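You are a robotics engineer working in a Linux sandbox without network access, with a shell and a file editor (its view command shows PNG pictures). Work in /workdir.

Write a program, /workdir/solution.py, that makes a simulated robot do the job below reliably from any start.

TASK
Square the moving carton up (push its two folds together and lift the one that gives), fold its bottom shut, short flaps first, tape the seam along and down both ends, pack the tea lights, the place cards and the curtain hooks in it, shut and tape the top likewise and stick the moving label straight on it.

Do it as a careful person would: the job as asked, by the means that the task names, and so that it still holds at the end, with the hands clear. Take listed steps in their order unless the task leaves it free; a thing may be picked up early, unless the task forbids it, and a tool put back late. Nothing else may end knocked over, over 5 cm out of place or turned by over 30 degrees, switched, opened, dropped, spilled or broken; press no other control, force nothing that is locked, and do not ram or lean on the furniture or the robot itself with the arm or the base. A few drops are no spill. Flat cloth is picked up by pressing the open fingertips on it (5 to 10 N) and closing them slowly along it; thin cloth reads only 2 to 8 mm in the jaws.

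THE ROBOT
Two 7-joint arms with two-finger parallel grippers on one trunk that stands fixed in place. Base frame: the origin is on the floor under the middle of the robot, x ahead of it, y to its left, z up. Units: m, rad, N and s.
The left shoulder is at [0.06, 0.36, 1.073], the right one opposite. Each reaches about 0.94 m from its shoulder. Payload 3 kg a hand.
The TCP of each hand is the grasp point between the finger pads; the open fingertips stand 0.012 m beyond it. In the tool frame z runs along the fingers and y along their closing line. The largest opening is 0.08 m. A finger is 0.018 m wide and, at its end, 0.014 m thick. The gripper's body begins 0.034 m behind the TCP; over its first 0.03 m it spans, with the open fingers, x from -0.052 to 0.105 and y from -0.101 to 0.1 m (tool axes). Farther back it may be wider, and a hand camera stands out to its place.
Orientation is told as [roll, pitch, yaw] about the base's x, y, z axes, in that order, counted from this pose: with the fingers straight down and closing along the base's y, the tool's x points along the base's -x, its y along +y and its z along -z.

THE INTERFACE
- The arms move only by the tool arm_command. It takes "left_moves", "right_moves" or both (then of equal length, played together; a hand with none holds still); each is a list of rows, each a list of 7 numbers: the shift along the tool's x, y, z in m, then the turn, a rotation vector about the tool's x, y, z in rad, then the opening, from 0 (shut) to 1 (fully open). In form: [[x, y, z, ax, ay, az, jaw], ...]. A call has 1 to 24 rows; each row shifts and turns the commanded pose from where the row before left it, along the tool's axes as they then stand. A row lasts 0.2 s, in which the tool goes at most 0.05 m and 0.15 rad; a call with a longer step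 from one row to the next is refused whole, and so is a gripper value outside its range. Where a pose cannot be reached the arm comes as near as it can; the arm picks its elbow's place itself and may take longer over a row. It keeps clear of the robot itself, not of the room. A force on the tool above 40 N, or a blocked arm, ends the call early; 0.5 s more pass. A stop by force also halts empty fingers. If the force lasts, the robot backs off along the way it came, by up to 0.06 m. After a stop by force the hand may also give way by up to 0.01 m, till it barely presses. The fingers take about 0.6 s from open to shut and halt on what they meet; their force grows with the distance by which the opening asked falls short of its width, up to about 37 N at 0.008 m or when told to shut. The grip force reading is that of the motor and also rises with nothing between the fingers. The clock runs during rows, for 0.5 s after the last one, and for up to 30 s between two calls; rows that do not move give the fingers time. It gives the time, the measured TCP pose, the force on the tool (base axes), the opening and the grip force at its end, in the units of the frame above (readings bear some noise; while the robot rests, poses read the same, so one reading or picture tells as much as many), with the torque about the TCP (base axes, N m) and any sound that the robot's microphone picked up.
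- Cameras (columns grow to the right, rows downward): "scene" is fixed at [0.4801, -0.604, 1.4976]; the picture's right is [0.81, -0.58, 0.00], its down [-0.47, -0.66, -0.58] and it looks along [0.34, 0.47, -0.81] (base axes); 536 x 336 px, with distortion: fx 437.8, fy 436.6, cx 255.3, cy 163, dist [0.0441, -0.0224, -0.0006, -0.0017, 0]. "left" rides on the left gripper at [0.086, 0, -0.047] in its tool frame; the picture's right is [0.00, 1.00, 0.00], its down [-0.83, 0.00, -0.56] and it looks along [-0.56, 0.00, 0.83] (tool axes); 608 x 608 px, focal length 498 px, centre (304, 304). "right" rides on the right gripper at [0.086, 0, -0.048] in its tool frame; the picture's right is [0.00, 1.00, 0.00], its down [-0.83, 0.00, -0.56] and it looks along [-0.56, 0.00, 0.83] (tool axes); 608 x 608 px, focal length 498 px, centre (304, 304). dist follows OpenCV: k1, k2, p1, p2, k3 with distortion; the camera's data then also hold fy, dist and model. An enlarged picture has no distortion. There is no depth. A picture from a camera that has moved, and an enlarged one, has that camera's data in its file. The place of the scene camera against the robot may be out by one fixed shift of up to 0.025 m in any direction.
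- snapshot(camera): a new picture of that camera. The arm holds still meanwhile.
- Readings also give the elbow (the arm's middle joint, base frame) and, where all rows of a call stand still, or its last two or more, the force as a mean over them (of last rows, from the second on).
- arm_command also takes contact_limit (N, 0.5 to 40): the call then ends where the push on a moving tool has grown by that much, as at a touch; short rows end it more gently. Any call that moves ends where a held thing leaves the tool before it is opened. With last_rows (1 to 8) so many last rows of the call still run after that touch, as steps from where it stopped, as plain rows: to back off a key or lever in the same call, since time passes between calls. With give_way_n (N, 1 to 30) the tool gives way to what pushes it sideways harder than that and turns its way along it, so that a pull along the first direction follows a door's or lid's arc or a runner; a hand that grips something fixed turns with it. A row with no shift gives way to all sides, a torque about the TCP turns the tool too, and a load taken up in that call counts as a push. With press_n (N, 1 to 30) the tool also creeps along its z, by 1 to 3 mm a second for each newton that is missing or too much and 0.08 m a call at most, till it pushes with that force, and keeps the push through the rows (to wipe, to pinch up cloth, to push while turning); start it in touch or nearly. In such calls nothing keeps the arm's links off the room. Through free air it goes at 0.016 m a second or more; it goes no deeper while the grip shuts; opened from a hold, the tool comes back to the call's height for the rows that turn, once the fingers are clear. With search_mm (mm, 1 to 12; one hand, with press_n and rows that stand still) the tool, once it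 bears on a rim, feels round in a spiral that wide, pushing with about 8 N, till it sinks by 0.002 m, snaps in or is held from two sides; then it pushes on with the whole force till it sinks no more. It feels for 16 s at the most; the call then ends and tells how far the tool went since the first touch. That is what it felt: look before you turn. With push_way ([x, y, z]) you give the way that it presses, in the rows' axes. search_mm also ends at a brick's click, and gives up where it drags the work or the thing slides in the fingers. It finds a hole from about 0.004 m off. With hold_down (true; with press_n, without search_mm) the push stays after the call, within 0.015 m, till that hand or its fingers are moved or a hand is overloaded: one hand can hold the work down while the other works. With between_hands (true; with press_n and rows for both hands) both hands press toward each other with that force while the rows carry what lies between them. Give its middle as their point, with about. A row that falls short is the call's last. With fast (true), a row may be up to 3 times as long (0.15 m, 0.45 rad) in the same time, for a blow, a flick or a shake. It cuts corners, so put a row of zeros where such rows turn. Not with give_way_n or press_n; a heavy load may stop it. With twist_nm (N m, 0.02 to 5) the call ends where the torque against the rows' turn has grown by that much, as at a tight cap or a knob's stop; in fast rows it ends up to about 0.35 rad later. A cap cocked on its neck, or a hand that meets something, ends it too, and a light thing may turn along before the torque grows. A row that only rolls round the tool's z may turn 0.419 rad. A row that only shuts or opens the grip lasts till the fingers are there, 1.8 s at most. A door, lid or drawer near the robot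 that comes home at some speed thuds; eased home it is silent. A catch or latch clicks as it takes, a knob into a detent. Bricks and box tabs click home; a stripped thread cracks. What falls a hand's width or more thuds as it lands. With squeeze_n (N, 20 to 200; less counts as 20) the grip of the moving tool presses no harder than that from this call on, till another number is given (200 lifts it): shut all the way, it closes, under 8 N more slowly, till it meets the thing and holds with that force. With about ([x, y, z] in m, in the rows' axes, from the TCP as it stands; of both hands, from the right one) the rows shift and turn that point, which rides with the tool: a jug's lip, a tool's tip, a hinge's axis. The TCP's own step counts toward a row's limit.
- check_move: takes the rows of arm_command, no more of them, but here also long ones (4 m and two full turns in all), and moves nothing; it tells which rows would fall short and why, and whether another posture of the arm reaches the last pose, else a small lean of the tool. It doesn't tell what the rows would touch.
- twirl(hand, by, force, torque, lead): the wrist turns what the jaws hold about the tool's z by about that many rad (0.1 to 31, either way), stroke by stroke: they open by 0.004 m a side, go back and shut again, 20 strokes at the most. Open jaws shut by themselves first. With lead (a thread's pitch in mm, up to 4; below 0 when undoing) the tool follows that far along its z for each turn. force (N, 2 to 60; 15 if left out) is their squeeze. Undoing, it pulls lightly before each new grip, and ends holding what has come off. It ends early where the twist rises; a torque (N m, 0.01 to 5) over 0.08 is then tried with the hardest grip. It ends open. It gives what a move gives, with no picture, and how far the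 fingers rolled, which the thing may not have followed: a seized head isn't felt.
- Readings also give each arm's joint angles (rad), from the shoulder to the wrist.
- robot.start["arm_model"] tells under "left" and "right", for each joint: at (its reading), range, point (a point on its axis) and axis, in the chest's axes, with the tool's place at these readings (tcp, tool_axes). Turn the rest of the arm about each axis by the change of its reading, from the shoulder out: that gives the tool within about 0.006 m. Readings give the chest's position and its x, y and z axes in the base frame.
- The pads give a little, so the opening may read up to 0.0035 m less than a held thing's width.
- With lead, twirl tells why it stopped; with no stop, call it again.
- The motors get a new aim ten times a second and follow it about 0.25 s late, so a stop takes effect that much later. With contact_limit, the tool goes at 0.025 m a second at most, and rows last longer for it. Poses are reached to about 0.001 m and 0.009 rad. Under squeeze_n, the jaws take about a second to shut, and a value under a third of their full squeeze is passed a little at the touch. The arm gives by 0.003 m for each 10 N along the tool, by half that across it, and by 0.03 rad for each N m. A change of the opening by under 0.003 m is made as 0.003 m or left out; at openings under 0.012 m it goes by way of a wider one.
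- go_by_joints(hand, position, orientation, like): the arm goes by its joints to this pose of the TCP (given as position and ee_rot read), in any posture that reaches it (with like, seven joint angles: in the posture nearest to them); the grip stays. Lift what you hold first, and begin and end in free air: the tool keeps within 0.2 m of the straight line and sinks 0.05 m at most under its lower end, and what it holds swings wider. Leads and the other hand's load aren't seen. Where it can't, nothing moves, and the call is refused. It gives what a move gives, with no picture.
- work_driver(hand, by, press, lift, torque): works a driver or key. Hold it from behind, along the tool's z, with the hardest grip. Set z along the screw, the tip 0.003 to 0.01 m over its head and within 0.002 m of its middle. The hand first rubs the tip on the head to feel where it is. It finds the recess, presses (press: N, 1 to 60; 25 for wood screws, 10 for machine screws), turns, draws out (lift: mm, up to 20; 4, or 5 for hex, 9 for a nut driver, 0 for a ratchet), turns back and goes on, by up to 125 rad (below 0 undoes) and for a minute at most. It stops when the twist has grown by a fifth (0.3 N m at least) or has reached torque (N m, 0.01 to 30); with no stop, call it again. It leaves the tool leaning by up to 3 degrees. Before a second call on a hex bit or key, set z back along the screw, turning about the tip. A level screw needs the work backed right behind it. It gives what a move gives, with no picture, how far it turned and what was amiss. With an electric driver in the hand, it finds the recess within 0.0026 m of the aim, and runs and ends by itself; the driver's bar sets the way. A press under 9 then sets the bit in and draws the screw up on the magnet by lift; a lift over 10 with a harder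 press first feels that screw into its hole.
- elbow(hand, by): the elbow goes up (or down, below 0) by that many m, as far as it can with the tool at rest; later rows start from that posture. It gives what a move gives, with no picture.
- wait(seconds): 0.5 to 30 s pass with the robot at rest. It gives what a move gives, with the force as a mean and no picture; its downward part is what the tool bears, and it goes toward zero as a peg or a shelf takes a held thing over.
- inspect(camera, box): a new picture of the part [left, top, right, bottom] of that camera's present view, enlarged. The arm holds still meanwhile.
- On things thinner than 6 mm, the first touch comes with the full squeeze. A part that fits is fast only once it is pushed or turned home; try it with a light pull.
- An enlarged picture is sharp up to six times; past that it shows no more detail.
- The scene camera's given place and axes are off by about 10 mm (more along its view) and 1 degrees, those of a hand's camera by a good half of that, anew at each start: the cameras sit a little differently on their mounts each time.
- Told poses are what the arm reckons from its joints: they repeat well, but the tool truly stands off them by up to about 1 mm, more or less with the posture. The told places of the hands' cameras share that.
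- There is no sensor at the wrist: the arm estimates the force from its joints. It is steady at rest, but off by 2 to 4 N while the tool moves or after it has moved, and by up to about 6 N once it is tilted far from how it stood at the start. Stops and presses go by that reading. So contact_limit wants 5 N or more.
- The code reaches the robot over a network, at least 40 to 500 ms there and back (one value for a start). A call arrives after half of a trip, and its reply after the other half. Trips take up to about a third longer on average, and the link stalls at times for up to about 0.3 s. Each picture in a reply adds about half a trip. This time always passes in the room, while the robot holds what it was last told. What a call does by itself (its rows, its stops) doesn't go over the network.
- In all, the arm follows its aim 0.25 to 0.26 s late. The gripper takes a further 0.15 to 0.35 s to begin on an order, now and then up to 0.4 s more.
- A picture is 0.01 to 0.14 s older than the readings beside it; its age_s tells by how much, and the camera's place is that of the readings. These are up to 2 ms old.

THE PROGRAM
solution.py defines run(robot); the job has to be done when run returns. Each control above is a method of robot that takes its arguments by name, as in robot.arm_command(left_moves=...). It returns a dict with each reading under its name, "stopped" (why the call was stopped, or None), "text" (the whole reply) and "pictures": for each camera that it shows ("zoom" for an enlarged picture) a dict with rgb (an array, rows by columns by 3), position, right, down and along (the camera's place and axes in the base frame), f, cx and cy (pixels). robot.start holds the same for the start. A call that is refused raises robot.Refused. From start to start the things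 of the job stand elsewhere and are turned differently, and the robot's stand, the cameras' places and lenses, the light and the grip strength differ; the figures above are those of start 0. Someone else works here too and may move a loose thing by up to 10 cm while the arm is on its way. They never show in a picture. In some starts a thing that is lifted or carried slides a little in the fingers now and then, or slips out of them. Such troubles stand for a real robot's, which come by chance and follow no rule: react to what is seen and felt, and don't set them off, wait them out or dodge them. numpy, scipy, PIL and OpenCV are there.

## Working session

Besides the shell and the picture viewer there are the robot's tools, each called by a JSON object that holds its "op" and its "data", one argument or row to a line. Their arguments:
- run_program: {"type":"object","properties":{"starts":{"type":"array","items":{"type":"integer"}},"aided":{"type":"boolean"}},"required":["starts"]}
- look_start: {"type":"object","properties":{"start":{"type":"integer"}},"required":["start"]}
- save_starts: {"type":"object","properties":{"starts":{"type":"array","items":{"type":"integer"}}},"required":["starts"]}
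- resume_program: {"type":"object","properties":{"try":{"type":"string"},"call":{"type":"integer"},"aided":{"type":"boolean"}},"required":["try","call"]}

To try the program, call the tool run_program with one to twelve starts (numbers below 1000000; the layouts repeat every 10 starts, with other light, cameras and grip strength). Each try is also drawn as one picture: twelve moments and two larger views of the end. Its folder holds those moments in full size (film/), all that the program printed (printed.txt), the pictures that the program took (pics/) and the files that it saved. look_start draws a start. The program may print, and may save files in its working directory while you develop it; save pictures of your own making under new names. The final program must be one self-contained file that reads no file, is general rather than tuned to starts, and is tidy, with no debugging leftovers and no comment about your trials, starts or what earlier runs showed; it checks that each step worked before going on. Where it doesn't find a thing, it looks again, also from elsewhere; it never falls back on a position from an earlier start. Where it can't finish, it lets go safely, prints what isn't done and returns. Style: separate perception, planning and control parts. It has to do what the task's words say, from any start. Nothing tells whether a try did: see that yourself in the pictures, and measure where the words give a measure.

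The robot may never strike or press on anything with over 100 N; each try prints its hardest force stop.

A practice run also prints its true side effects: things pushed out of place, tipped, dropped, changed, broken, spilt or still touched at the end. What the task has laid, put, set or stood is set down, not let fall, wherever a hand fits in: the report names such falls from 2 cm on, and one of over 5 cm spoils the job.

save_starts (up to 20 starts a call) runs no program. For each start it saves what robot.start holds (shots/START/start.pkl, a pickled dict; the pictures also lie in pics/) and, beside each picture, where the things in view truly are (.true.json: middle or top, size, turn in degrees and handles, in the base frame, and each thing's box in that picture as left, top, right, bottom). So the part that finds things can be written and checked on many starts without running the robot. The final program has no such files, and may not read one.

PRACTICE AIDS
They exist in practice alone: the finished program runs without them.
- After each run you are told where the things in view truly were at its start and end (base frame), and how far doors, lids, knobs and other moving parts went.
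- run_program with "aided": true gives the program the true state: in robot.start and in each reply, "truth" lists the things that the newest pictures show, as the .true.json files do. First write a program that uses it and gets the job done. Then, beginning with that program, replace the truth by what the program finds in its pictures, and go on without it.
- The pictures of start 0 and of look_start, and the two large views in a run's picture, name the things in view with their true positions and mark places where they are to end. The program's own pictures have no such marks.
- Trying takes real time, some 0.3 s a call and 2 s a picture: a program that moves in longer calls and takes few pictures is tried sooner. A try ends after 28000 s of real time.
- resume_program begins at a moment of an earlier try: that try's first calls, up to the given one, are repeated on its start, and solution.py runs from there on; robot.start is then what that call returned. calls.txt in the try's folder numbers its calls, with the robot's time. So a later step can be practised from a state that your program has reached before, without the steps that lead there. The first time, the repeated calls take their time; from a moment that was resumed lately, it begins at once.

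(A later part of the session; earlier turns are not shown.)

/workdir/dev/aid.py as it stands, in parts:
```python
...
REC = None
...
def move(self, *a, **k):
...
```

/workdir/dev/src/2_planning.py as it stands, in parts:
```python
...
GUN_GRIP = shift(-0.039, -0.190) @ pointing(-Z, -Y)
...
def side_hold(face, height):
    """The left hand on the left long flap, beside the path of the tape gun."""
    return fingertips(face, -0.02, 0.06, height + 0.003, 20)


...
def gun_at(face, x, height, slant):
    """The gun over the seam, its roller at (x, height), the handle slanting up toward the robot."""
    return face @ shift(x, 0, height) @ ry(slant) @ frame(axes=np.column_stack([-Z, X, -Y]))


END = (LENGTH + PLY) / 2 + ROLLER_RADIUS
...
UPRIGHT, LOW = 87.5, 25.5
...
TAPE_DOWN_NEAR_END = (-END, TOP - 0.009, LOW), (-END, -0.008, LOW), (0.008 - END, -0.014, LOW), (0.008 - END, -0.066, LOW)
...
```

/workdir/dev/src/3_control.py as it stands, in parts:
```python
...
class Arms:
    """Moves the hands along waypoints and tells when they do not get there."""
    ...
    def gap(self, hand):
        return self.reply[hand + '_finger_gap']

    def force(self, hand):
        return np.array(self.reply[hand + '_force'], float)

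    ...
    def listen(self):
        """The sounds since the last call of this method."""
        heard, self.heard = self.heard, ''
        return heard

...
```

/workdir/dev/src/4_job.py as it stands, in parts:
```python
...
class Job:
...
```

```bash
cd /workdir; cat dev/build.py dev/rec.py dev/aid.py dev/x2.py dev/show.py dev/off.py
```

```text
"""build.py [from=RUN:STEP] [last=N] [aid=a,b|none] -> solution.py"""
import sys,glob,pickle,base64
o=dict(a.split('=') for a in sys.argv[1:])
src=''.join(open(f).read() for f in sorted(glob.glob('/workdir/dev/src/*.py')))
state,first,call0='',0,0
if 'from' in o:
    run,first=o['from'].split(':'); first=int(first); d=sorted(glob.glob('/workdir/runs/%s*'%run))[-1]
    call0,st=pickle.load(open(d+'/rec.pkl','rb'))['states'][first]; state=base64.b64encode(st).decode(); print('resume',d.split('/')[-1],'call',call0)
call0=int(o.get('call',call0))
aid=o.get('aid','scene,flat,carton,gun,pack,label'); aid=[] if aid=='none' else aid.split(',')
src+='SNAP=%r\n'%o.get('snap','').split(',')+'FIRST,LAST,CALL0,AID=%d,%d,%d,%r\nSTATE=%r\n'%(first,int(o.get('last',99)),call0,aid,state)+open('/workdir/dev/rec.py').read()+open('/workdir/dev/aid.py').read()
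if 'extra' in o: src+=open(o['extra']).read()
open('/workdir/solution.py','w').write(src); exec(compile(src,'solution.py','exec'),{'__name__':'__main__'})
import pickle
np.set_printoptions(precision=3, suppress=True, linewidth=170)
class Recorder:
    """dev only: logs pictures' places and the truth"""
    def __init__(s, robot):
        s._r = robot; s.start = robot.start; s.Refused = robot.Refused; s.truth = {}; s.log = []; s.calls = 0; s.tag = ''; s.fresh = {}
        s.note(robot.start); s.last = robot.start
    def note(s, r):
        for t in r.get('truth') or []:
            s.truth[t['name'].replace('moving carton ', '')] = t; s.fresh[t['name'].replace('moving carton ', '')] = s.calls
    def __getattr__(s, name):
        f = getattr(s._r, name)
        def call(**kw):
            r = f(**kw); s.calls += 1; s.note(r)
            if 'left_position' in r: s.last = r
            if name == 'snapshot':
                p = r['pictures'][kw['camera']]
                s.log.append(dict(call=s.calls, tag=s.tag, camera=kw['camera'], position=np.array(p['position']), truth=r.get('truth'), reply={k: v for k, v in s.last.items() if k not in ('pictures', 'truth', 'text', 'arm_model')}))
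            return r
        return call
    def save(s, **more):
        pickle.dump(dict(log=s.log, **more), open('rec.pkl', 'wb'))
import base64, traceback
REC = None
def short(M): return '(%.3f %.3f %.3f|%.0f)' % (*place(M), heading(M))
def tpose(t, d=0): return frame(t['centre']) @ rz(t['yaw'] + d)
def near_yaw(M, guess): return M if guess is None or M[:3, 0] @ guess[:3, 0] > 0 else M @ rz(180)
def true_flat():
    F = tpose(REC.truth['moving carton'], 90) @ shift(0, -0.08); F[2, 3] = TABLE; return F
def true_gun():
    t = REC.truth['red tape gun']
    if t['tilt'] > 20: return None
    return frame(t['handles'][0]) @ rz(t['yaw'] - 90) @ shift(0.039, 0.238)
def true_carton(guess):
    T = REC.truth; t = T['moving carton']; z = t['centre'][2]; bottom_up = z > 0.84
    recent = max(('left wall', 'right wall', 'back wall'), key=lambda k: REC.fresh.get(k, -1))
    th = T[recent]['now'] if recent != 'back wall' else 180 - T[recent]['now']
    if bottom_up:
        F = rz(t['yaw'] + 180); c = np.array(t['centre']) - WIDTH / 2 * apply(F, (cos(th), sin(th), 0))
    else:
        F = rz(wrap(t['yaw'], 180)); c = np.array(t['centre']) - WIDTH / 2 * apply(F, (cos(180 - th), sin(180 - th), 0)); th = 180 - th
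    c[2] = TABLE + (STANDING if bottom_up else CLOSED)
    C = Carton(near_yaw(frame(c) @ F, guess.pose), th, guess.upper, guess.lower); up = {}
    for k, f in T.items():
        if k.endswith('bottom flap' if bottom_up else 'top flap') and REC.fresh[k] >= REC.calls - 2:
            up[min(FLAPS, key=lambda i: norm(place(C.wall(i)[0])[:2] - f['pivot'][:2]))] = f['now']
    return C.folded(up), up
def told(kind, views, guess, result, **more):
    REC.queries.append(dict(kind=kind, views=[v.index for v in views], guess=pickle.dumps(plain(guess)), result=pickle.dumps(plain(result)), **more))
def plain(x):
    if isinstance(x, (Box, Carton, Scene)): return (type(x).__name__, {k: plain(v) for k, v in x.__dict__.items()})
    if isinstance(x, dict): return {k: plain(v) for k, v in x.items()}
    return x
def unplain(x):
    if isinstance(x, tuple) and len(x) == 2 and isinstance(x[0], str): return globals()[x[0]](**{k: unplain(v) for k, v in x[1].items()})
    if isinstance(x, dict): return {k: unplain(v) for k, v in x.items()}
    return x
def aid_scene(views):
    T = REC.truth; board = Box(shift(z=0.0005) @ tpose(T['black felt board'], 90), BOARD_SIZE)
    S = Scene(board.pose[0, 3] - 0.2, board, tpose(T['moving label'], 90), true_gun(), {n: Box(tpose(T[n]), PACK_SIZES[n]) for n in PACK_SIZES})
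    told('scene', views, None, S); return S
def aid_flat(views, guess):
    F = true_flat(); told('flat', views, guess, F); print('  flat', short(F), '' if guess is None else 'guess ' + short(guess)); return F
def aid_carton(views, guess):
    C, seen = true_carton(guess); told('carton', views, guess, C, seen=seen)
    print('  carton', short(C.pose), 'off', np.round(place(inv(guess.pose) @ C.pose) * 1000).astype(int)[:2], 'corner %.0f' % C.corner, [int(seen[i]) if i in seen else None for i in FLAPS], 'tilt', REC.truth['moving carton']['tilt']); return C
def aid_gun(views, guess, carried=False):
    t = REC.truth['red tape gun']
    if carried:
        print('  gun in hand off', np.round((apply(inv(guess), t['handles'][0]) - (-0.039, -0.238, 0)) * 1000), np.round((apply(inv(guess), t['centre']) - (-0.054, -0.143, 0)) * 1000), REC.calls - REC.fresh['red tape gun']); G = guess
    else: G = true_gun(); print('  gun', short(G), 'guess', short(guess))
    told('gun', views, guess, G, carried=carried); return G
def aid_pack(views, name, guess):
    B = Box(near_yaw(tpose(REC.truth[name]), guess.pose), PACK_SIZES[name]); told('pack', views, guess, B, name=name); print('  ' + name, short(B.pose), 'guess', short(guess.pose)); return B
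def aid_label(views, guess):
    L = tpose(REC.truth['moving label'], 90); told('label', views, guess, L); return L
for _n in AID: globals()['find_' + _n] = globals()['aid_' + _n]
_look = Job.look
def look(self, *hands):
    views = _look(self, *hands)
    for i, v in enumerate(views): v.index = len(REC.log) - len(views) + i
    return views
Job.look = look
_move = Arms.move
def move(self, *a, **k):
    import sys; f = sys._getframe(1)
    while f.f_code.co_name in ('together', 'grip', 'move'): f = f.f_back
    n = len(self.heard)
    try: return _move(self, *a, **k)
    finally:
        line = ''
        for h in HANDS:
            F = self.force(h); e = (place(self.pose(h)) - place(self.aim[h])) * 1000
            if norm(F) > 6.5 or norm(e) > 3.5: line += ' %s F%s e%s' % (h[0], np.round(F).astype(int), np.round(e).astype(int))
        if f.f_code.co_name in SNAP:
            REC.snapshot(camera='scene'); t = REC.truth['moving carton']
            line += ' | p%d c%s y%.0f t%.0f w%s' % (len(REC.log), np.round(t['centre'], 3), t['yaw'], t['tilt'], [round(REC.truth[k]['now']) for k in ('left wall', 'right wall') if REC.fresh.get(k) == REC.calls])
        if line or self.heard[n:]: print('   #%d %s:%d' % (REC.calls + CALL0, f.f_code.co_name, f.f_lineno), line, ' '.join(sorted(set(self.heard[n:].replace('heard:', ' ').split()))))
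Arms.move = move
STATE_KEYS = ('mount', 'scene', 'flat', 'carton', 'work', 'packed')
def run(robot):
    global REC
    REC = Recorder(robot); REC.queries = []; job = Job(REC); states = {}
    if STATE:
        st = pickle.loads(base64.b64decode(STATE)); job.arms.posture = st.pop('posture'); job.arms.aim = st.pop('aim'); job.arms.jaw = st.pop('jaw'); REC.truth = {**st.pop('truth'), **REC.truth}; REC.fresh = {k: -9 for k in REC.truth}
        for k, v in st.items(): setattr(job, k, unplain(v))
    try:
        for i, (name, step) in list(enumerate(job.steps()))[FIRST:LAST]:
            if i > FIRST: job.arms.take(REC.wait(seconds=0.5))
            states[i] = (REC.calls + CALL0, pickle.dumps(dict({k: plain(getattr(job, k)) for k in STATE_KEYS}, posture=job.arms.posture, aim=job.arms.aim, jaw=job.arms.jaw, truth=REC.truth)))
            REC.tag = name; print('== %d %s (call %d, %.0f s)' % (i, name, REC.calls + CALL0, job.arms.reply['time'])); step()
        job.arms.take(REC.wait(seconds=0.5))
        states[i + 1] = (REC.calls + CALL0, pickle.dumps(dict({k: plain(getattr(job, k)) for k in STATE_KEYS}, posture=job.arms.posture, aim=job.arms.aim, jaw=job.arms.jaw, truth=REC.truth)))
    except Exception as e:
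        print('FAILED', repr(e), [(f.name, f.lineno) for f in traceback.extract_tb(e.__traceback__)][1:4], *(np.round(job.arms.reply[h + '_joint angles'], 1) for h in HANDS)); REC.snapshot(camera='scene'); REC.log.pop()
    REC.save(mount=job.mount, states=states, queries=REC.queries)
def ends(self):
    C = self.carton; arms = self.arms
    arms.swing('right', viewpoint(apply(C.pose, (-0.113, 0, 0.01)), heading(C.pose) + 25, 28, 0.24)); self.look('right'); self.park('right')
    arms.swing('right', C.face @ shift(0.13, 0, 0.08) @ ry(-5) @ down(X)); self.look('right'); self.park('right')
_tape = Job.tape
def tape(self):
    _tape(self); ends(self)
Job.tape = tape
def move(self, *a, _m=Arms.move, **k):
    r = _m(self, *a, **k)
    if self.gap('right') < 0.03 and self.gap('right') > 0.015 and 'right' in k: print('      r', self.force('right').round(1), np.round(self.reply['right_torque'], 2), round(self.gap('right') * 1000, 1))
    return r
Arms.move = move
import sys,glob,os
from PIL import Image, ImageDraw
# usage: show.py size cols run item... ; item = picture number (hand pictures are turned upright), fN = film frame, 'all'
size,cols=int(sys.argv[1]),int(sys.argv[2]); run=sorted(glob.glob('/workdir/runs/%s*'%(sys.argv[3] if sys.argv[3]!='last' else '')))[-1]
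fs=[]
for it in sys.argv[4:]:
    crop=None
    if ':' in it: it,c=it.split(':'); crop=[int(x) for x in c.split(',')]
    if it=='all': g=[f for f in sorted(glob.glob(run+'/pics/*.png')) if not os.path.basename(f).startswith('000')]
    elif it in('left','right','scene','zoom'): g=[f for f in sorted(glob.glob(run+'/pics/*_%s.png'%it)) if not os.path.basename(f).startswith('000')]
    elif it[0]=='f': g=glob.glob(run+'/film/%02d_*.png'%int(it[1:]))
    elif it[0]=='-': g=[sorted(glob.glob(run+'/pics/*.png'))[int(it)]]
    else: g=sorted(glob.glob(run+'/pics/%03d_*.png'%int(it)))
    fs+=[(f,crop) for f in g]
ims=[]
for f,crop in fs:
    im=Image.open(f).convert('RGB')
    if im.width==im.height: im=im.rotate(180)
    if crop: im=im.crop(crop)
    im=im.resize((size,int(size*im.height/im.width)),Image.LANCZOS); ImageDraw.Draw(im).text((3,3),os.path.basename(f)[:-4],fill=(0,255,255)); ims.append(im)
rows=[ims[i:i+cols] for i in range(0,len(ims),cols)]
W=Image.new('RGB',(size*min(cols,len(ims)),sum(max(i.height for i in r) for r in rows))); y=0
for r in rows:
    for k,im in enumerate(r): W.paste(im,(k*size,y))
    y+=max(i.height for i in r)
W.save('/workdir/v/a.png'); print(run,W.size)
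import pickle,glob,json,os,sys,time
from PIL import Image
for f in sorted(glob.glob('/workdir/dev/src/[012]*.py')): exec(open(f).read())
if 'SURVEY' not in globals(): exec(open('/workdir/dev/sv.py').read())
np.set_printoptions(precision=3,suppress=True,linewidth=170)
def picture(path):
    d=json.load(open(path[:-4]+'.json')); d={k:(np.array(v) if isinstance(v,list) else v) for k,v in d.items()}
    d['rgb']=np.array(Image.open(path).convert('RGB')); return d
def handposes(reply):
    return {h:(frame(reply[h+'_position'],Rotation.from_euler('xyz',reply[h+'_ee_rot']).as_matrix()@np.diag([-1.,1,-1])),reply[h+'_finger_gap']) for h in HANDS}
class Run:
    def __init__(s,name):
        s.dir=sorted(glob.glob('/workdir/runs/%s*'%name))[-1]; s.rec=pickle.load(open(glob.glob(s.dir+'/**/rec.pkl',recursive=True)[0],'rb')); s.log=s.rec['log']
        s.files={}
        for f in glob.glob(s.dir+'/pics/*.png'): s.files[int(os.path.basename(f)[:3])]=f
        fs=[f for k,f in sorted(s.files.items()) if k>0][-len(s.log):]
        for e,f in zip(s.log,fs): e['file']=f
        s.mount=s.rec.get('mount') or {h:np.eye(4) for h in HANDS}
    def view(s,i):
        e=s.log[i]; p=picture(e['file']); assert np.allclose(p['position'],e['position'],atol=1e-3)
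        v=View(p,e['camera'],handposes(e['reply']) if 'left_position' in e['reply'] else {h:(viewpoint(*SURVEY[h][i//2]),0.08) for h in HANDS},s.mount[e['camera']]); v.truth={t['name'].replace('moving carton ',''):t for t in e['truth'] or []}; return v
def sheet(ims,cols,size=None,path='/workdir/v/a.png'):
    if size: ims=[cv2.resize(i,(size,int(size*i.shape[0]/i.shape[1])),interpolation=cv2.INTER_AREA) for i in ims]
    ims=ims+[ims[0]*0]*(-len(ims)%cols)
    Image.fromarray(np.vstack([np.hstack(ims[i:i+cols]) for i in range(0,len(ims),cols)])).save(path)
def dots(v,pts,col=(0,255,0),im=None,r=0):
    im=v.rgb.copy() if im is None else im
    for u in v.pixels(np.array(pts)):
        if 0<=u[0]<607 and 0<=u[1]<607: cv2.circle(im,(int(round(u[0])),int(round(u[1]))),r,col,-1)
    return im
def up(im): return np.ascontiguousarray(im[::-1,::-1])
def boxline(b,n=30):
    c=b.corners(); return np.vstack([np.linspace(c[i],c[j],n) for i in range(8) for j in range(i) if bin(i^j).count('1')==1])
def tbox(t): return Box(frame(t['centre'])@rz(t['yaw']),t['size'])
```

```bash
cd /workdir; cat runs/061_start20/printed.txt | tail -40; ls runs/061_start20/pics runs/061_start20/film; cat dev/x3.py; python3 dev/show.py 500 3 061 -1 -2 -3 f11
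```

```text
== 4 tape the bottom (call 115, 339 s)
[ 0.004 -0.066 35.   ] [ 0.6  0.7 -4.1] [-0.25  0.2   0.36] 21.9 
[ 0.    -0.066 42.   ] [ 4.5  0.3 -3.8] [-0.18 -0.12  0.55] 21.9 
[-0.005 -0.066 45.   ] [ 4.5  1.4 -3.5] [-0.28 -0.1   0.49] 21.9 
[-0.01  -0.066 45.   ] [ 4.4  1.2 -4.6] [-0.07 -0.07  0.56] 21.9 
[-0.015 -0.066 45.   ] [ 3.6  0.6 -3.9] [-0.1  -0.09  0.48] 21.9 
[-0.02  -0.066 45.   ] [ 3.4  0.9 -4.1] [-0.15 -0.11  0.39] 21.9 
[-0.025 -0.066 45.   ] [ 3.8  0.6 -4.1] [-0.12 -0.16  0.54] 21.9 
[-0.025 -0.056 40.   ] [ 3.6  0.8 -4.2] [-0.1  -0.11  0.45] 21.9 
[-0.025 -0.045 40.   ] [ 3.   0.2 -2.9] [-0.29 -0.02  0.34] 21.9 
[-0.025 -0.03  40.   ] [ 1.9  1.3 -4.9] [-0.08 -0.08  0.23] 21.9 
[-0.025 -0.015 40.   ] [ 4.6  1.7 -4.7] [-0.07 -0.05  0.59] 21.9 
[-0.025  0.    40.   ] [ 3.5  0.3 -4.7] [-0.11 -0.07  0.41] 21.9 
[-0.025  0.02  40.   ] [ 2.4  1.7 -4.5] [-0.13 -0.19  0.19] 21.9 
[-0.025  0.05  40.   ] [ 4.   0.7 -3.7] [-0.24 -0.08  0.4 ] 21.9 heard: snap
runs/061_start20/film:
00_262s.png
01_278s.png
02_278s.png
03_294s.png
04_311s.png
05_311s.png
06_331s.png
07_331s.png
08_349s.png
09_367s.png
10_367s.png
11_369s.png

runs/061_start20/pics:
162_scene.json
162_scene.png
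def tape(self):
    arms = self.arms; face = self.carton.face; held = GUN_GRIP
    def gun(x, height, slant): return gun_at(face, x, height, slant) @ held
    arms.aim['right'] = gun(0.008 - END, -0.066, LOW); arms.jaw['right'] = 0.0
    for st in [(0.004, -0.066, 35), (0.0, -0.066, 42)] + [(-d, -0.066, 45) for d in (0.005, 0.01, 0.015, 0.02, 0.025)] + [(-0.025, h, 40) for h in (-0.056, -0.045, -0.03, -0.015, 0.0, 0.02, 0.05)]:
        arms.move(right=gun(st[0] - END, *st[1:]), speed=0.004, hold=3); s = arms.listen()
        print(np.round(st, 3), arms.force('right').round(1), np.round(arms.reply['right_torque'], 2), round(arms.gap('right') * 1000, 1), s[-12:])
        if 'snap' in s: break
    REC.snapshot(camera='scene')
Job.tape = tape
Arms.move = _moveTraceback (most recent call last):
  File "/workdir/dev/show.py", line 12, in <module>
    elif it[0]=='-': g=[sorted(glob.glob(run+'/pics/*.png'))[int(it)]]
                        ~~~~~~~~~~~~~~~~~~~~~~~~~~~~~~~~~~~~^^^^^^^^^
IndexError: list index out of range
```

```bash
cd /workdir; ls runs/060_start20; python3 - <<'E'
import pickle
r=pickle.load(open('runs/060_start20/rec.pkl','rb'))
for t in r['log'][-3]['truth']: print(t)
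E
cat runs/060_start20/printed.txt | tail -50; python3 dev/show.py 600 2 060 -2 -1
```

```text
calls.txt
film
film.png
pics
printed.txt
rec.pkl
solution.py
{'name': 'moving carton', 'centre': [0.697, -0.133, 0.871], 'size': [0.22, 0.101, 0.004], 'yaw': 180.0, 'tilt': 90, 'foot_top_z': [0.821, 0.922]}
{'name': 'tea lights', 'centre': [0.657, 0.07, 0.77], 'size': [0.082, 0.042, 0.042], 'yaw': -7.0, 'tilt': 0, 'foot_top_z': [0.749, 0.791]}
{'name': 'moving carton inside', 'top': [0.696, -0.215, 0.916], 'size': [0.208, 0.148], 'yaw': 180.0}
{'name': 'place cards', 'centre': [0.636, 0.19, 0.764], 'size': [0.095, 0.052, 0.03], 'yaw': -93.0, 'tilt': 0, 'foot_top_z': [0.749, 0.779]}
{'name': 'curtain hooks', 'centre': [0.721, 0.186, 0.766], 'size': [0.075, 0.045, 0.034], 'yaw': -84.0, 'tilt': 0, 'foot_top_z': [0.749, 0.783]}
{'name': 'moving label', 'centre': [0.851, 0.138, 0.824], 'size': [0.076, 0.114, 0.0], 'yaw': -89.0, 'tilt': 0, 'foot_top_z': [0.823, 0.825]}
{'name': 'moving carton right bottom flap', 'centre': [0.622, -0.216, 0.918], 'handles': [[0.655, -0.192, 0.918]], 'moves': 'turns', 'axis': [0.04, 1.0, 0.0], 'pivot': [0.581, -0.214, 0.918], 'now': 89.9, 'shut_open': [90.0, 0.0]}
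{'name': 'moving carton back bottom flap', 'centre': [0.69, -0.256, 0.922], 'handles': [[0.654, -0.224, 0.922]], 'moves': 'turns', 'axis': [-1.0, 0.0, 0.0], 'pivot': [0.69, -0.297, 0.922], 'now': 90.1, 'shut_open': [90.0, 0.0]}
{'name': 'moving carton right wall', 'centre': [0.581, -0.215, 0.871], 'moves': 'turns', 'axis': [0.0, 0.0, 1.0], 'pivot': [0.587, -0.135, 0.871], 'now': 87.7, 'shut_open': [90.0, 0.0]}
{'name': 'moving carton back wall', 'centre': [0.69, -0.297, 0.871], 'moves': 'turns', 'axis': [0.0, 0.0, 1.0], 'pivot': [0.58, -0.294, 0.871], 'now': 92.3, 'shut_open': [90.0, 0.0]}
{'name': 'moving carton front bottom flap', 'centre': [0.696, -0.174, 0.922], 'handles': [[0.732, -0.206, 0.922]], 'moves': 'turns', 'axis': [1.0, 0.0, 0.0], 'pivot': [0.697, -0.133, 0.922], 'now': 90.2, 'shut_open': [90.0, 0.0]}
{'name': 'moving carton left bottom flap', 'centre': [0.764, -0.214, 0.918], 'handles': [[0.731, -0.238, 0.918]], 'moves': 'turns', 'axis': [-0.04, -1.0, 0.0], 'pivot': [0.805, -0.215, 0.918], 'now': 89.9, 'shut_open': [90.0, 0.0]}
      r [-0.4  2.6 -5.5] [-0.26  0.27  0.07] 21.9
      r [ 0.9  1.7 -3.9] [-0.18  0.31  0.03] 21.9
      r [ 3.3  0.1 -3.8] [-0.22 -0.23  0.41] 21.9
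  gun in hand off [-0.  1. -1.] [-2. -0. -0.] 0
  carton (0.682 -0.221 0.871|-5) off [0 0] corner 88 [88, 88, 52, 51] tilt 90
   #97 tape:1028  l F[ 0 -1 13] e[ 0 -1  8] 
   #98 tape:1030  l F[ 0 -1 13] e[ 0 -1  8] 
      r [ 1.9  0.8 -2.8] [-0.47 -0.31  0.29] 21.9
   #99 tape:1031  l F[ 0 -1 13] e[-1 -1  8] r F[ 8  0 -3] e[1 0 1] rip
      r [ 8.   0.4 -3. ] [-0.19 -1.18  0.29] 21.9
   #101 tape:1032  l F[ 0 -1 12] e[ 0 -1  7] rip rip,
      r [ 2.5 -0.8  5.3] [-0.14 -0.19  0.21] 21.9
  carton (0.681 -0.220 0.871|-5) off [0 1] corner 88 [90, 90, 90, 90] tilt 90
   #106 tape:1037  l F[-2  0 14] e[0 0 8] 
   #107 tape:1039  l F[-2 -1 14] e[ 0 -1  8] rip
      r [4.  0.5 3.4] [-0.01 -0.37  0.41] 21.9
   #108 tape:1039  l F[-1 -1 14] e[ 0 -1  8] rip rip,
      r [ 3.8 -0.2  2.9] [-0.11 -0.75  0.45] 21.9
   #110 tape:1039  l F[-2 -1 14] e[ 0 -1  8] rip
      r [3.7 2.2 1.4] [-0.21 -0.84  0.43] 22.2
   #111 tape:1039  l F[-1 -1 14] e[ 0 -1  8] rip rip,
      r [4.2 0.7 0.9] [-0.22 -0.74  0.48] 22.2
   #112 tape:1039  l F[-1 -1 14] e[ 0 -1  8] 
      r [ 1.8  0.9 -2.2] [-0.38 -0.09  0.38] 21.9
   #113 tape:1039  l F[-2 -1 14] e[ 0 -1  8] 
      r [ 2.4  1.6 -3.3] [-0.28 -0.14  0.46] 21.9
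   #114 tape:1039  l F[ 3 -3 14] e[1 0 8] rip
      r [-2.8  2.3 -3.7] [-0.09  0.51  0.43] 21.9
   #115 tape:1039  l F[ 3 -3 14] e[1 0 8] rip
      r [-1.   0.7 -1.7] [-0.4   0.43  0.59] 21.9
   #116 tape:1043  l F[ 2 -3 14] e[1 0 8] 
      r [-0.7  0.9 -3.3] [-0.31  0.48  0.38] 22.2
   #117 tape:1043  l F[ 3 -2 14] e[1 0 8] 
      r [-1.9  1.6 -2.3] [-0.3   0.55  0.24] 22.2
   #118 tape:1043  l F[ 2 -2 14] e[1 0 8] 
      r [-1.9  3.1 -1.5] [-0.33  0.62  0.3 ] 22.2
   #119 tape:1043  l F[ 5 -3 14] e[2 0 8] 
      r [-4.6  1.4  1. ] [-0.56  0.42  0.15] 22.2
   #120 tape:1043  l F[ 7 -2 14] e[3 1 8] r F[-9  1  3] e[-3  1  1] 
      r [-9.2  1.4  3.4] [-0.29  0.48  0.42] 22.2
   #121 tape:1043  l F[ 7 -1 13] e[3 2 8] r F[-10   0   6] e[-3  1  1] 
      r [-10.2  -0.5   5.5] [-0.18  0.51  0.52] 22.5
   #122 tape:1043  l F[ 7 -2 12] e[3 1 8] r F[-14  -1  12] e[-4  2  4] 
      r [-14.4  -0.6  11.8] [-0.13  0.59  0.53] 23.1
   #123 tape:1046  l F[ 3 -1 14] e[2 0 8] snap
      r [ 2.6  0.1 -2.9] [-0.3  -0.1   0.31] 23.1
      r [ 3.9  2.3 -3.8] [-0.23 -0.1   0.49] 23.1
      r [ 0.3  3.1 -4. ] [-0.43  0.35  0.05] 21.9
      r [-0.4  4.6  4.5] [-0.35  0.11  0.11] 21.9
  carton (0.694 -0.215 0.871|-0) off [12  6] corner 88 [89, 89, 90, 90] tilt 90
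/workdir/runs/060_start20 (1200, 600)
```

View /workdir/v/a.png

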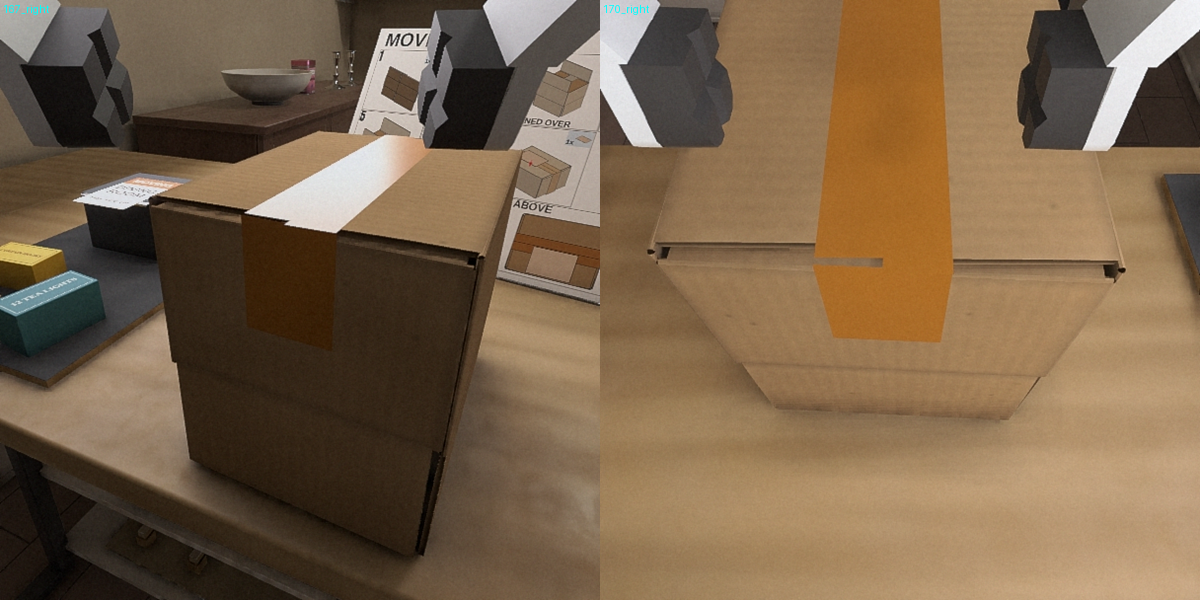

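```bash
cd /workdir; cat > dev/x3.py <<'E'
def tape(self):
    arms = self.arms; face = self.carton.face; held = GUN_GRIP
    def gun(x, height, slant): return gun_at(face, x, height, slant) @ held
    arms.aim['right'] = gun(0.008 - END, -0.014, LOW); arms.jaw['right'] = 0.0
    for st in [(0.008, -0.052, LOW), (-0.006, -0.052, LOW), (-0.006, -0.072, 35), (-0.006, -0.072, 42), (-0.006, -0.072, 46), (-0.006, -0.072, 50), (-0.008, -0.072, 53), (-0.010, -0.072, 56), (-0.012, -0.072, 59), (-0.014, -0.070, 62), (-0.016, -0.068, 66)]:
        arms.move(right=gun(st[0] - END, *st[1:]), speed=0.004, hold=3); s = arms.listen()
        print(np.round(st, 3), arms.force('right').round(1), np.round(arms.reply['right_torque'], 2), round(arms.gap('right') * 1000, 1), s[-12:])
        if 'snap' in s: break
    REC.snapshot(camera='left')
Job.tape = tape
Arms.move = _move
E
python3 dev/build.py from=055:4 call=114 last=5 extra=dev/x3.py; sed -n 110,118p runs/060_start20/calls.txt | cut -c1-150
```

```text
resume 055_start20 call 85
110 326.9 s arm_command
111 330.6 s arm_command
112 332.6 s arm_command
113 334.2 s arm_command
114 335.8 s arm_command
115 339.0 s arm_command
116 341.6 s arm_command
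117 343.2 s arm_command
118 344.8 s arm_command
```

{"op": "resume_program", "data": {
  "try": "060_start20",
  "call": 114,
  "aided": true
}}

```text
start 20: the program ran to its end; ended at 360 s after 13 calls; force stops 0; side effects: moving carton front bottom is still touched; tape gun is still touched; picture: runs/062_start20/film.png
truly, at the start (base frame, m): moving carton middle [0.738, -0.127, 0.742], turned -94.0 degrees; tea lights middle [0.657, 0.07, 0.77], turned -7.0 degrees; moving carton inside top [0.693, -0.124, 0.823], turned -94.0 degrees; place cards middle [0.636, 0.19, 0.764], turned -93.0 degrees; curtain hooks middle [0.721, 0.186, 0.766], turned -84.0 degrees; moving label middle [0.851, 0.138, 0.824], turned -89.0 degrees; moving carton back bottom flap middle [0.637, -0.281, 0.751], turned to 0.0 degrees (shut 90.0, open 0.0); moving carton back wall middle [0.728, -0.286, 0.751], turned to 178.0 degrees (shut 90.0, open 0.0); moving carton front bottom flap middle [0.647, -0.121, 0.742], turned to 0.0 degrees (shut 90.0, open 0.0); moving carton left bottom flap middle [0.652, -0.091, 0.748], turned to 0.0 degrees (shut 90.0, open 0.0); black felt board middle [0.771, 0.147, 0.744], turned -89.0 degrees; moving carton left wall middle [0.74, -0.097, 0.748], turned to 2.0 degrees (shut 90.0, open 0.0); moving carton back top flap middle [0.819, -0.292, 0.751], turned to 0.0 degrees (shut 90.0, open 0.0); label feeder middle [0.877, 0.138, 0.786], turned -89.0 degrees; red tape gun middle [0.749, -0.506, 0.769], turned -11.0 degrees; moving carton front top flap middle [0.829, -0.132, 0.742], turned to 0.0 degrees (shut 90.0, open 0.0)
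truly, at the end (base frame, m): moving carton middle [0.695, -0.138, 0.871], turned 176.0 degrees; tea lights middle [0.657, 0.07, 0.77], turned -7.0 degrees; moving carton inside top [0.689, -0.22, 0.916], turned 176.0 degrees; place cards middle [0.636, 0.19, 0.764], turned -93.0 degrees; curtain hooks middle [0.721, 0.186, 0.766], turned -84.0 degrees; moving label middle [0.851, 0.138, 0.824], turned -89.0 degrees; moving carton front bottom flap middle [0.692, -0.179, 0.922], turned to 90.2 degrees (shut 90.0, open 0.0); red tape gun middle [0.529, -0.206, 1.008], turned -6.0 degrees; moving carton right bottom flap middle [0.615, -0.216, 0.918], turned to 89.9 degrees (shut 90.0, open 0.0); moving carton back bottom flap middle [0.68, -0.26, 0.922], turned to 90.2 degrees (shut 90.0, open 0.0); moving carton left bottom flap middle [0.757, -0.223, 0.918], turned to 89.9 degrees (shut 90.0, open 0.0); moving carton right wall middle [0.575, -0.212, 0.871], turned to 87.7 degrees (shut 90.0, open 0.0); moving carton front top flap middle [0.695, -0.139, 0.78], turned to 1.7 degrees (shut 90.0, open 0.0); moving carton back wall middle [0.677, -0.301, 0.871], turned to 92.3 degrees (shut 90.0, open 0.0); moving carton left wall middle [0.798, -0.227, 0.871], turned to 87.7 degrees (shut 90.0, open 0.0); moving carton right top flap middle [0.575, -0.212, 0.784], turned to 0.0 degrees (shut 90.0, open 0.0)
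truly, parts that move: moving carton back bottom flap turns from 90 (shut) to 0 (open) degrees: 0 at the start, 0 to 90.3 on the way, 90.2 at the end; moving carton back wall turns from 90 (shut) to 0 (open) degrees: 178 at the start, 92.3 to 178 on the way, 92.3 at the end; moving carton front bottom flap turns from 90 (shut) to 0 (open) degrees: 0 at the start, 0 to 90.3 on the way, 90.2 at the end; moving carton left bottom flap turns from 90 (shut) to 0 (open) degrees: 0 at the start, 0 to 90 on the way, 89.9 at the end; moving carton left wall turns from 90 (shut) to 0 (open) degrees: 2 at the start, 2 to 87.7 on the way, 87.7 at the end; moving carton back top flap turns from 90 (shut) to 0 (open) degrees: 0 at the start, 0 to 1 on the way, 0.7 at the end; moving carton front top flap turns from 90 (shut) to 0 (open) degrees: 0 at the start, 0 to 1.7 on the way, 1.7 at the end; moving carton right bottom flap turns from 90 (shut) to 0 (open) degrees: 88.8 at the start, 88.8 to 90 on the way, 89.9 at the end
== 4 tape the bottom (call 114, 336 s)
[ 0.008 -0.052 25.5  ] [-0.8  1.5 -1.8] [-0.4   0.49  0.58] 21.9 rd: rip, rip
[-0.006 -0.052 25.5  ] [ 3.6  0.8 -4.1] [-0.18 -0.02  0.46] 21.9 
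[-0.006 -0.072 35.   ] [ 2.3  0.4 -2.1] [-0.34 -0.06  0.34] 21.9 
[-0.006 -0.072 42.   ] [ 3.3  2.  -2.1] [-0.47 -0.07  0.34] 21.9 
[-0.006 -0.072 46.   ] [ 2.5  2.2 -4. ] [-0.09 -0.19  0.26] 21.9 
[-0.006 -0.072 50.   ] [ 4.1  0.1 -3.4] [-0.25 -0.11  0.46] 21.9 
[-0.008 -0.072 53.   ] [ 2.9 -0.7 -3.6] [-0.18 -0.17  0.39] 21.9 
[-0.01  -0.072 56.   ] [ 1.  -1.1 -3. ] [-0.14  0.01  0.49] 21.9 
[-0.012 -0.072 59.   ] [-3.4  1.6  1.5] [-0.4   0.29  0.37] 21.9 
[-0.014 -0.07  62.   ] [-4.9  0.3  1.1] [-0.2   0.45  0.44] 21.9 
[-0.016 -0.068 66.   ] [-7.3 -0.3  4.6] [-0.14  0.4   0.47] 22.2
```

```bash
cd /workdir; grep -n "^TAPE_\|^UPRIGHT" runs/059_start20/solution.py runs/055_start20/solution.py runs/058_start20/solution.py; grep -n -A14 "for station in TAPE_ALONG" runs/059_start20/solution.py; tail -32 runs/059_start20/printed.txt; grep -l snap runs/*/printed.txt
```

```text
runs/059_start20/solution.py:553:UPRIGHT, LOW = 87.5, 25.5
runs/059_start20/solution.py:557:TAPE_START = END - 0.012, -0.05, UPRIGHT
runs/059_start20/solution.py:558:TAPE_OVER_FAR_END = (END - 0.012, TOP - 0.013, UPRIGHT), (END - 0.019, TOP - 0.005, UPRIGHT), (0.045, TOP - 0.005, UPRIGHT)
runs/059_start20/solution.py:559:TAPE_ALONG = (0.02, TOP - 0.006, 80), (-0.02, TOP - 0.008, 60), (-0.07, TOP - 0.011, 35), (-0.108, TOP - 0.012, LOW)
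runs/059_start20/solution.py:560:TAPE_DOWN_NEAR_END = (0.008 - END, TOP - 0.015, LOW), (0.005 - END, TOP - 0.025, LOW), (0.005 - END, -0.082, LOW)
runs/055_start20/solution.py:553:UPRIGHT, LOW, CUTTING = 87.5, 25.5, 58.0
runs/058_start20/solution.py:553:UPRIGHT, LOW = 87.5, 25.5
runs/058_start20/solution.py:557:TAPE_START = END - 0.012, -0.05, UPRIGHT
runs/058_start20/solution.py:558:TAPE_OVER_FAR_END = (END - 0.012, TOP - 0.013, UPRIGHT), (END - 0.019, TOP - 0.005, UPRIGHT), (0.045, TOP - 0.005, UPRIGHT)
runs/058_start20/solution.py:559:TAPE_ALONG = (0.02, TOP - 0.006, 80), (-0.02, TOP - 0.008, 60), (-0.07, TOP - 0.011, 35), (-0.108, TOP - 0.012, LOW)
runs/058_start20/solution.py:560:TAPE_DOWN_NEAR_END = (0.008 - END, TOP - 0.015, LOW), (0.005 - END, TOP - 0.025, LOW), (0.005 - END, -0.082, LOW)
1038:        for station in TAPE_ALONG + TAPE_DOWN_NEAR_END:
1039-            arms.move(right=gun(*station), speed=0.005, hold=2)
1040-        arms.listen()
1041-        x, height, _ = TAPE_DOWN_NEAR_END[-1]
1042-        for slant in (40, 44, 48, 52, 56, 60, 66):
1043-            arms.move(right=gun(x, height, slant), speed=0.005, hold=2)
1044-            if 'snap' in arms.listen():
1045-                break
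1046-        arms.move(right=[gun(-END - 0.015, height, 45), gun(-END - 0.025, height + 0.01, 40), gun(-END - 0.025, 0.05, 40)], speed=0.012)
1047-        arms.move(left=[side_hold(face, 0.03), shift(y=0.08) @ side_hold(face, 0.1)])
1048-        self.park('left')
1049-        arms.move(right=shift(y=-0.2) @ gun(0.0, 0.06, 40), speed=0.03)
1050-        self.put_gun_back(held)
1051-        self.park('right')
1052-        self.see_carton()
== 4 tape the bottom (call 110, 328 s)
[-0.105  0.007 25.5  ] [ 2.1  0.9 -0.3] [-0.3  -0.66  0.4 ] 22.2 rd: rip, rip
[-0.117  0.007 25.5  ] [-2.7  1.4 -1.6] [-0.16  0.    0.32] 21.9 
[-0.125  0.004 25.5  ] [ 3.5  0.3 -4. ] [-0.14 -0.09  0.4 ] 21.9 
[-0.124 -0.012 25.5  ] [ 1.4  2.2 -4.2] [-0.15  0.11  0.37] 21.9 
[-0.12  -0.014 25.5  ] [-1.6  2.7 -4. ] [-0.23  0.34  0.18] 21.9 heard: rip
[-0.117 -0.016 25.5  ] [-1.8  2.6 -5.2] [-0.02  0.38  0.24] 21.9 
[-0.117 -0.035 25.5  ] [-0.4  0.8 -3.4] [-0.17  0.26  0.34] 21.9 heard: rip
[-0.117 -0.064 25.5  ] [ 1.3  1.7 -2.5] [-0.32  0.27  0.44] 21.9 
[-0.117 -0.064 35.   ] [-0.3 -0.6 -3.3] [-0.2   0.35  0.31] 21.9 
[-0.117 -0.064 42.   ] [ 0.2  0.  -3.5] [-0.17  0.26  0.44] 21.9 
[-0.117 -0.064 48.   ] [-1.8  2.  -3.6] [-0.26  0.22  0.24] 21.9 heard: snap
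runs/037_start10/printed.txt
runs/039_start10/printed.txt
runs/055_start20/printed.txt
runs/058_start20/printed.txt
runs/059_start20/printed.txt
runs/060_start20/printed.txt
runs/061_start20/printed.txt
```

```bash
cd /workdir; python3 - <<'E'
import re
s=open('dev/x3.py').read()
s=re.sub(r"for st in \[.*\]:", "for st in [(0.008, -0.047, LOW), (-0.004, -0.047, LOW), (-0.004, -0.073, 35), (-0.004, -0.073, 45), (-0.004, -0.073, 49), (-0.002, -0.073, 49), (0.0, -0.073, 49), (0.002, -0.073, 49), (0.004, -0.073, 49), (0.002, -0.077, 49), (0.002, -0.081, 48)]:", s)
open('dev/x3.py','w').write(s)
E
python3 dev/build.py from=055:4 call=114 last=5 extra=dev/x3.py
```

```text
resume 055_start20 call 85
```

{"op": "resume_program", "data": {
  "try": "060_start20",
  "call": 114,
  "aided": true
}}

```text
start 20: the program ran to its end; ended at 358 s after 13 calls; force stops 0; side effects: moving carton front bottom is still touched; tape gun is still touched; picture: runs/063_start20/film.png
truly, at the start (base frame, m): moving carton middle [0.738, -0.127, 0.742], turned -94.0 degrees; tea lights middle [0.657, 0.07, 0.77], turned -7.0 degrees; moving carton inside top [0.693, -0.124, 0.823], turned -94.0 degrees; place cards middle [0.636, 0.19, 0.764], turned -93.0 degrees; curtain hooks middle [0.721, 0.186, 0.766], turned -84.0 degrees; moving label middle [0.851, 0.138, 0.824], turned -89.0 degrees; moving carton back bottom flap middle [0.637, -0.281, 0.751], turned to 0.0 degrees (shut 90.0, open 0.0); moving carton back wall middle [0.728, -0.286, 0.751], turned to 178.0 degrees (shut 90.0, open 0.0); moving carton front bottom flap middle [0.647, -0.121, 0.742], turned to 0.0 degrees (shut 90.0, open 0.0); moving carton left bottom flap middle [0.652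, -0.091, 0.748], turned to 0.0 degrees (shut 90.0, open 0.0); black felt board middle [0.771, 0.147, 0.744], turned -89.0 degrees; moving carton left wall middle [0.74, -0.097, 0.748], turned to 2.0 degrees (shut 90.0, open 0.0); moving carton back top flap middle [0.819, -0.292, 0.751], turned to 0.0 degrees (shut 90.0, open 0.0); label feeder middle [0.877, 0.138, 0.786], turned -89.0 degrees; red tape gun middle [0.749, -0.506, 0.769], turned -11.0 degrees; moving carton front top flap middle [0.829, -0.132, 0.742], turned to 0.0 degrees (shut 90.0, open 0.0)
truly, at the end (base frame, m): moving carton middle [0.695, -0.137, 0.871], turned 177.0 degrees; tea lights middle [0.657, 0.07, 0.77], turned -7.0 degrees; moving carton inside top [0.69, -0.219, 0.916], turned 177.0 degrees; place cards middle [0.636, 0.19, 0.764], turned -93.0 degrees; curtain hooks middle [0.721, 0.186, 0.766], turned -84.0 degrees; moving label middle [0.851, 0.138, 0.824], turned -89.0 degrees; moving carton front bottom flap middle [0.693, -0.178, 0.922], turned to 90.2 degrees (shut 90.0, open 0.0); red tape gun middle [0.501, -0.204, 0.982], turned -6.0 degrees; moving carton right bottom flap middle [0.616, -0.216, 0.918], turned to 89.9 degrees (shut 90.0, open 0.0); moving carton back bottom flap middle [0.682, -0.26, 0.922], turned to 90.1 degrees (shut 90.0, open 0.0); moving carton left bottom flap middle [0.758, -0.221, 0.918], turned to 89.9 degrees (shut 90.0, open 0.0); moving carton right wall middle [0.576, -0.213, 0.871], turned to 87.7 degrees (shut 90.0, open 0.0); moving carton back wall middle [0.679, -0.3, 0.871], turned to 92.3 degrees (shut 90.0, open 0.0); moving carton front top flap middle [0.695, -0.138, 0.78], turned to 1.4 degrees (shut 90.0, open 0.0); moving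 carton left wall middle [0.799, -0.225, 0.871], turned to 87.7 degrees (shut 90.0, open 0.0); moving carton right top flap middle [0.576, -0.212, 0.784], turned to 0.0 degrees (shut 90.0, open 0.0)
truly, parts that move: moving carton back bottom flap turns from 90 (shut) to 0 (open) degrees: 0 at the start, 0 to 90.2 on the way, 90.1 at the end; moving carton back wall turns from 90 (shut) to 0 (open) degrees: 178 at the start, 92.3 to 178 on the way, 92.3 at the end; moving carton front bottom flap turns from 90 (shut) to 0 (open) degrees: 0 at the start, 0 to 90.3 on the way, 90.2 at the end; moving carton left bottom flap turns from 90 (shut) to 0 (open) degrees: 0 at the start, 0 to 90 on the way, 89.9 at the end; moving carton left wall turns from 90 (shut) to 0 (open) degrees: 2 at the start, 2 to 87.7 on the way, 87.7 at the end; moving carton back top flap turns from 90 (shut) to 0 (open) degrees: 0 at the start, 0 to 0 on the way, 0 at the end; moving carton front top flap turns from 90 (shut) to 0 (open) degrees: 0 at the start, 0 to 1.4 on the way, 1.4 at the end; moving carton right bottom flap turns from 90 (shut) to 0 (open) degrees: 90 at the start, 89.9 to 90 on the way, 89.9 at the end
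== 4 tape the bottom (call 114, 336 s)
[ 0.008 -0.047 25.5  ] [-1.4  2.4 -2.7] [-0.29  0.5   0.51] 21.9 rd: rip, rip
[-0.004 -0.047 25.5  ] [ 3.1  0.7 -4.2] [-0.2  -0.09  0.37] 21.9 
[-0.004 -0.073 35.   ] [ 1.   0.5 -1.5] [-0.4  -0.12  0.17] 21.9 
[-0.004 -0.073 45.   ] [ 3.8  2.9 -2.1] [-0.4  -0.06  0.35] 21.9 
[-0.004 -0.073 49.   ] [ 1.7  2.3 -3.3] [-0.21 -0.15  0.25] 21.9 
[-0.002 -0.073 49.   ] [-0.4  2.2 -2.5] [-0.25 -0.13  0.19] 21.9 
[ 0.    -0.073 49.   ] [-5.3  3.1  0.6] [-0.38  0.01  0.06] 21.9 
[ 0.002 -0.073 49.   ] [-5.5  2.3  1. ] [-0.43  0.13  0.16] 21.9 
[ 0.004 -0.073 49.   ] [-7.4  1.9  1.8] [-0.44  0.27  0.15] 21.9 
[ 0.002 -0.077 49.   ] [-5.   1.8  2.2] [-0.47  0.13  0.37] 21.9 
[ 0.002 -0.081 48.   ] [-3.7  0.   0.4] [-0.29  0.08  0.43] 21.9
```

```bash
cd /workdir; python3 - <<'E'
s=open('dev/src/4_job.py').read()
a=s.index("        arms.listen()\n        x, height, _ = TAPE_DOWN_NEAR_END[-1]")
b=s.index("        arms.move(left=[side_hold(face, 0.03)")
s=s[:a]+"        arms.move(right=[gun(*station) for station in TAPE_PARTING], speed=0.012, hold=2)\n"+s[b:]
open('dev/src/4_job.py','w').write(s)
s=open('dev/src/2_planning.py').read()
s=s.replace("(0.008 - END, -0.066, LOW)\n","(0.008 - END, -0.066, LOW)\nTAPE_PARTING = (-END - 0.01, -0.066, 35), (-END - 0.025, -0.056, 40), (-END - 0.025, 0.06, 40)\n")
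open('dev/src/2_planning.py','w').write(s)
E
python3 dev/build.py from=055:4
```

```text
resume 055_start20 call 85
```

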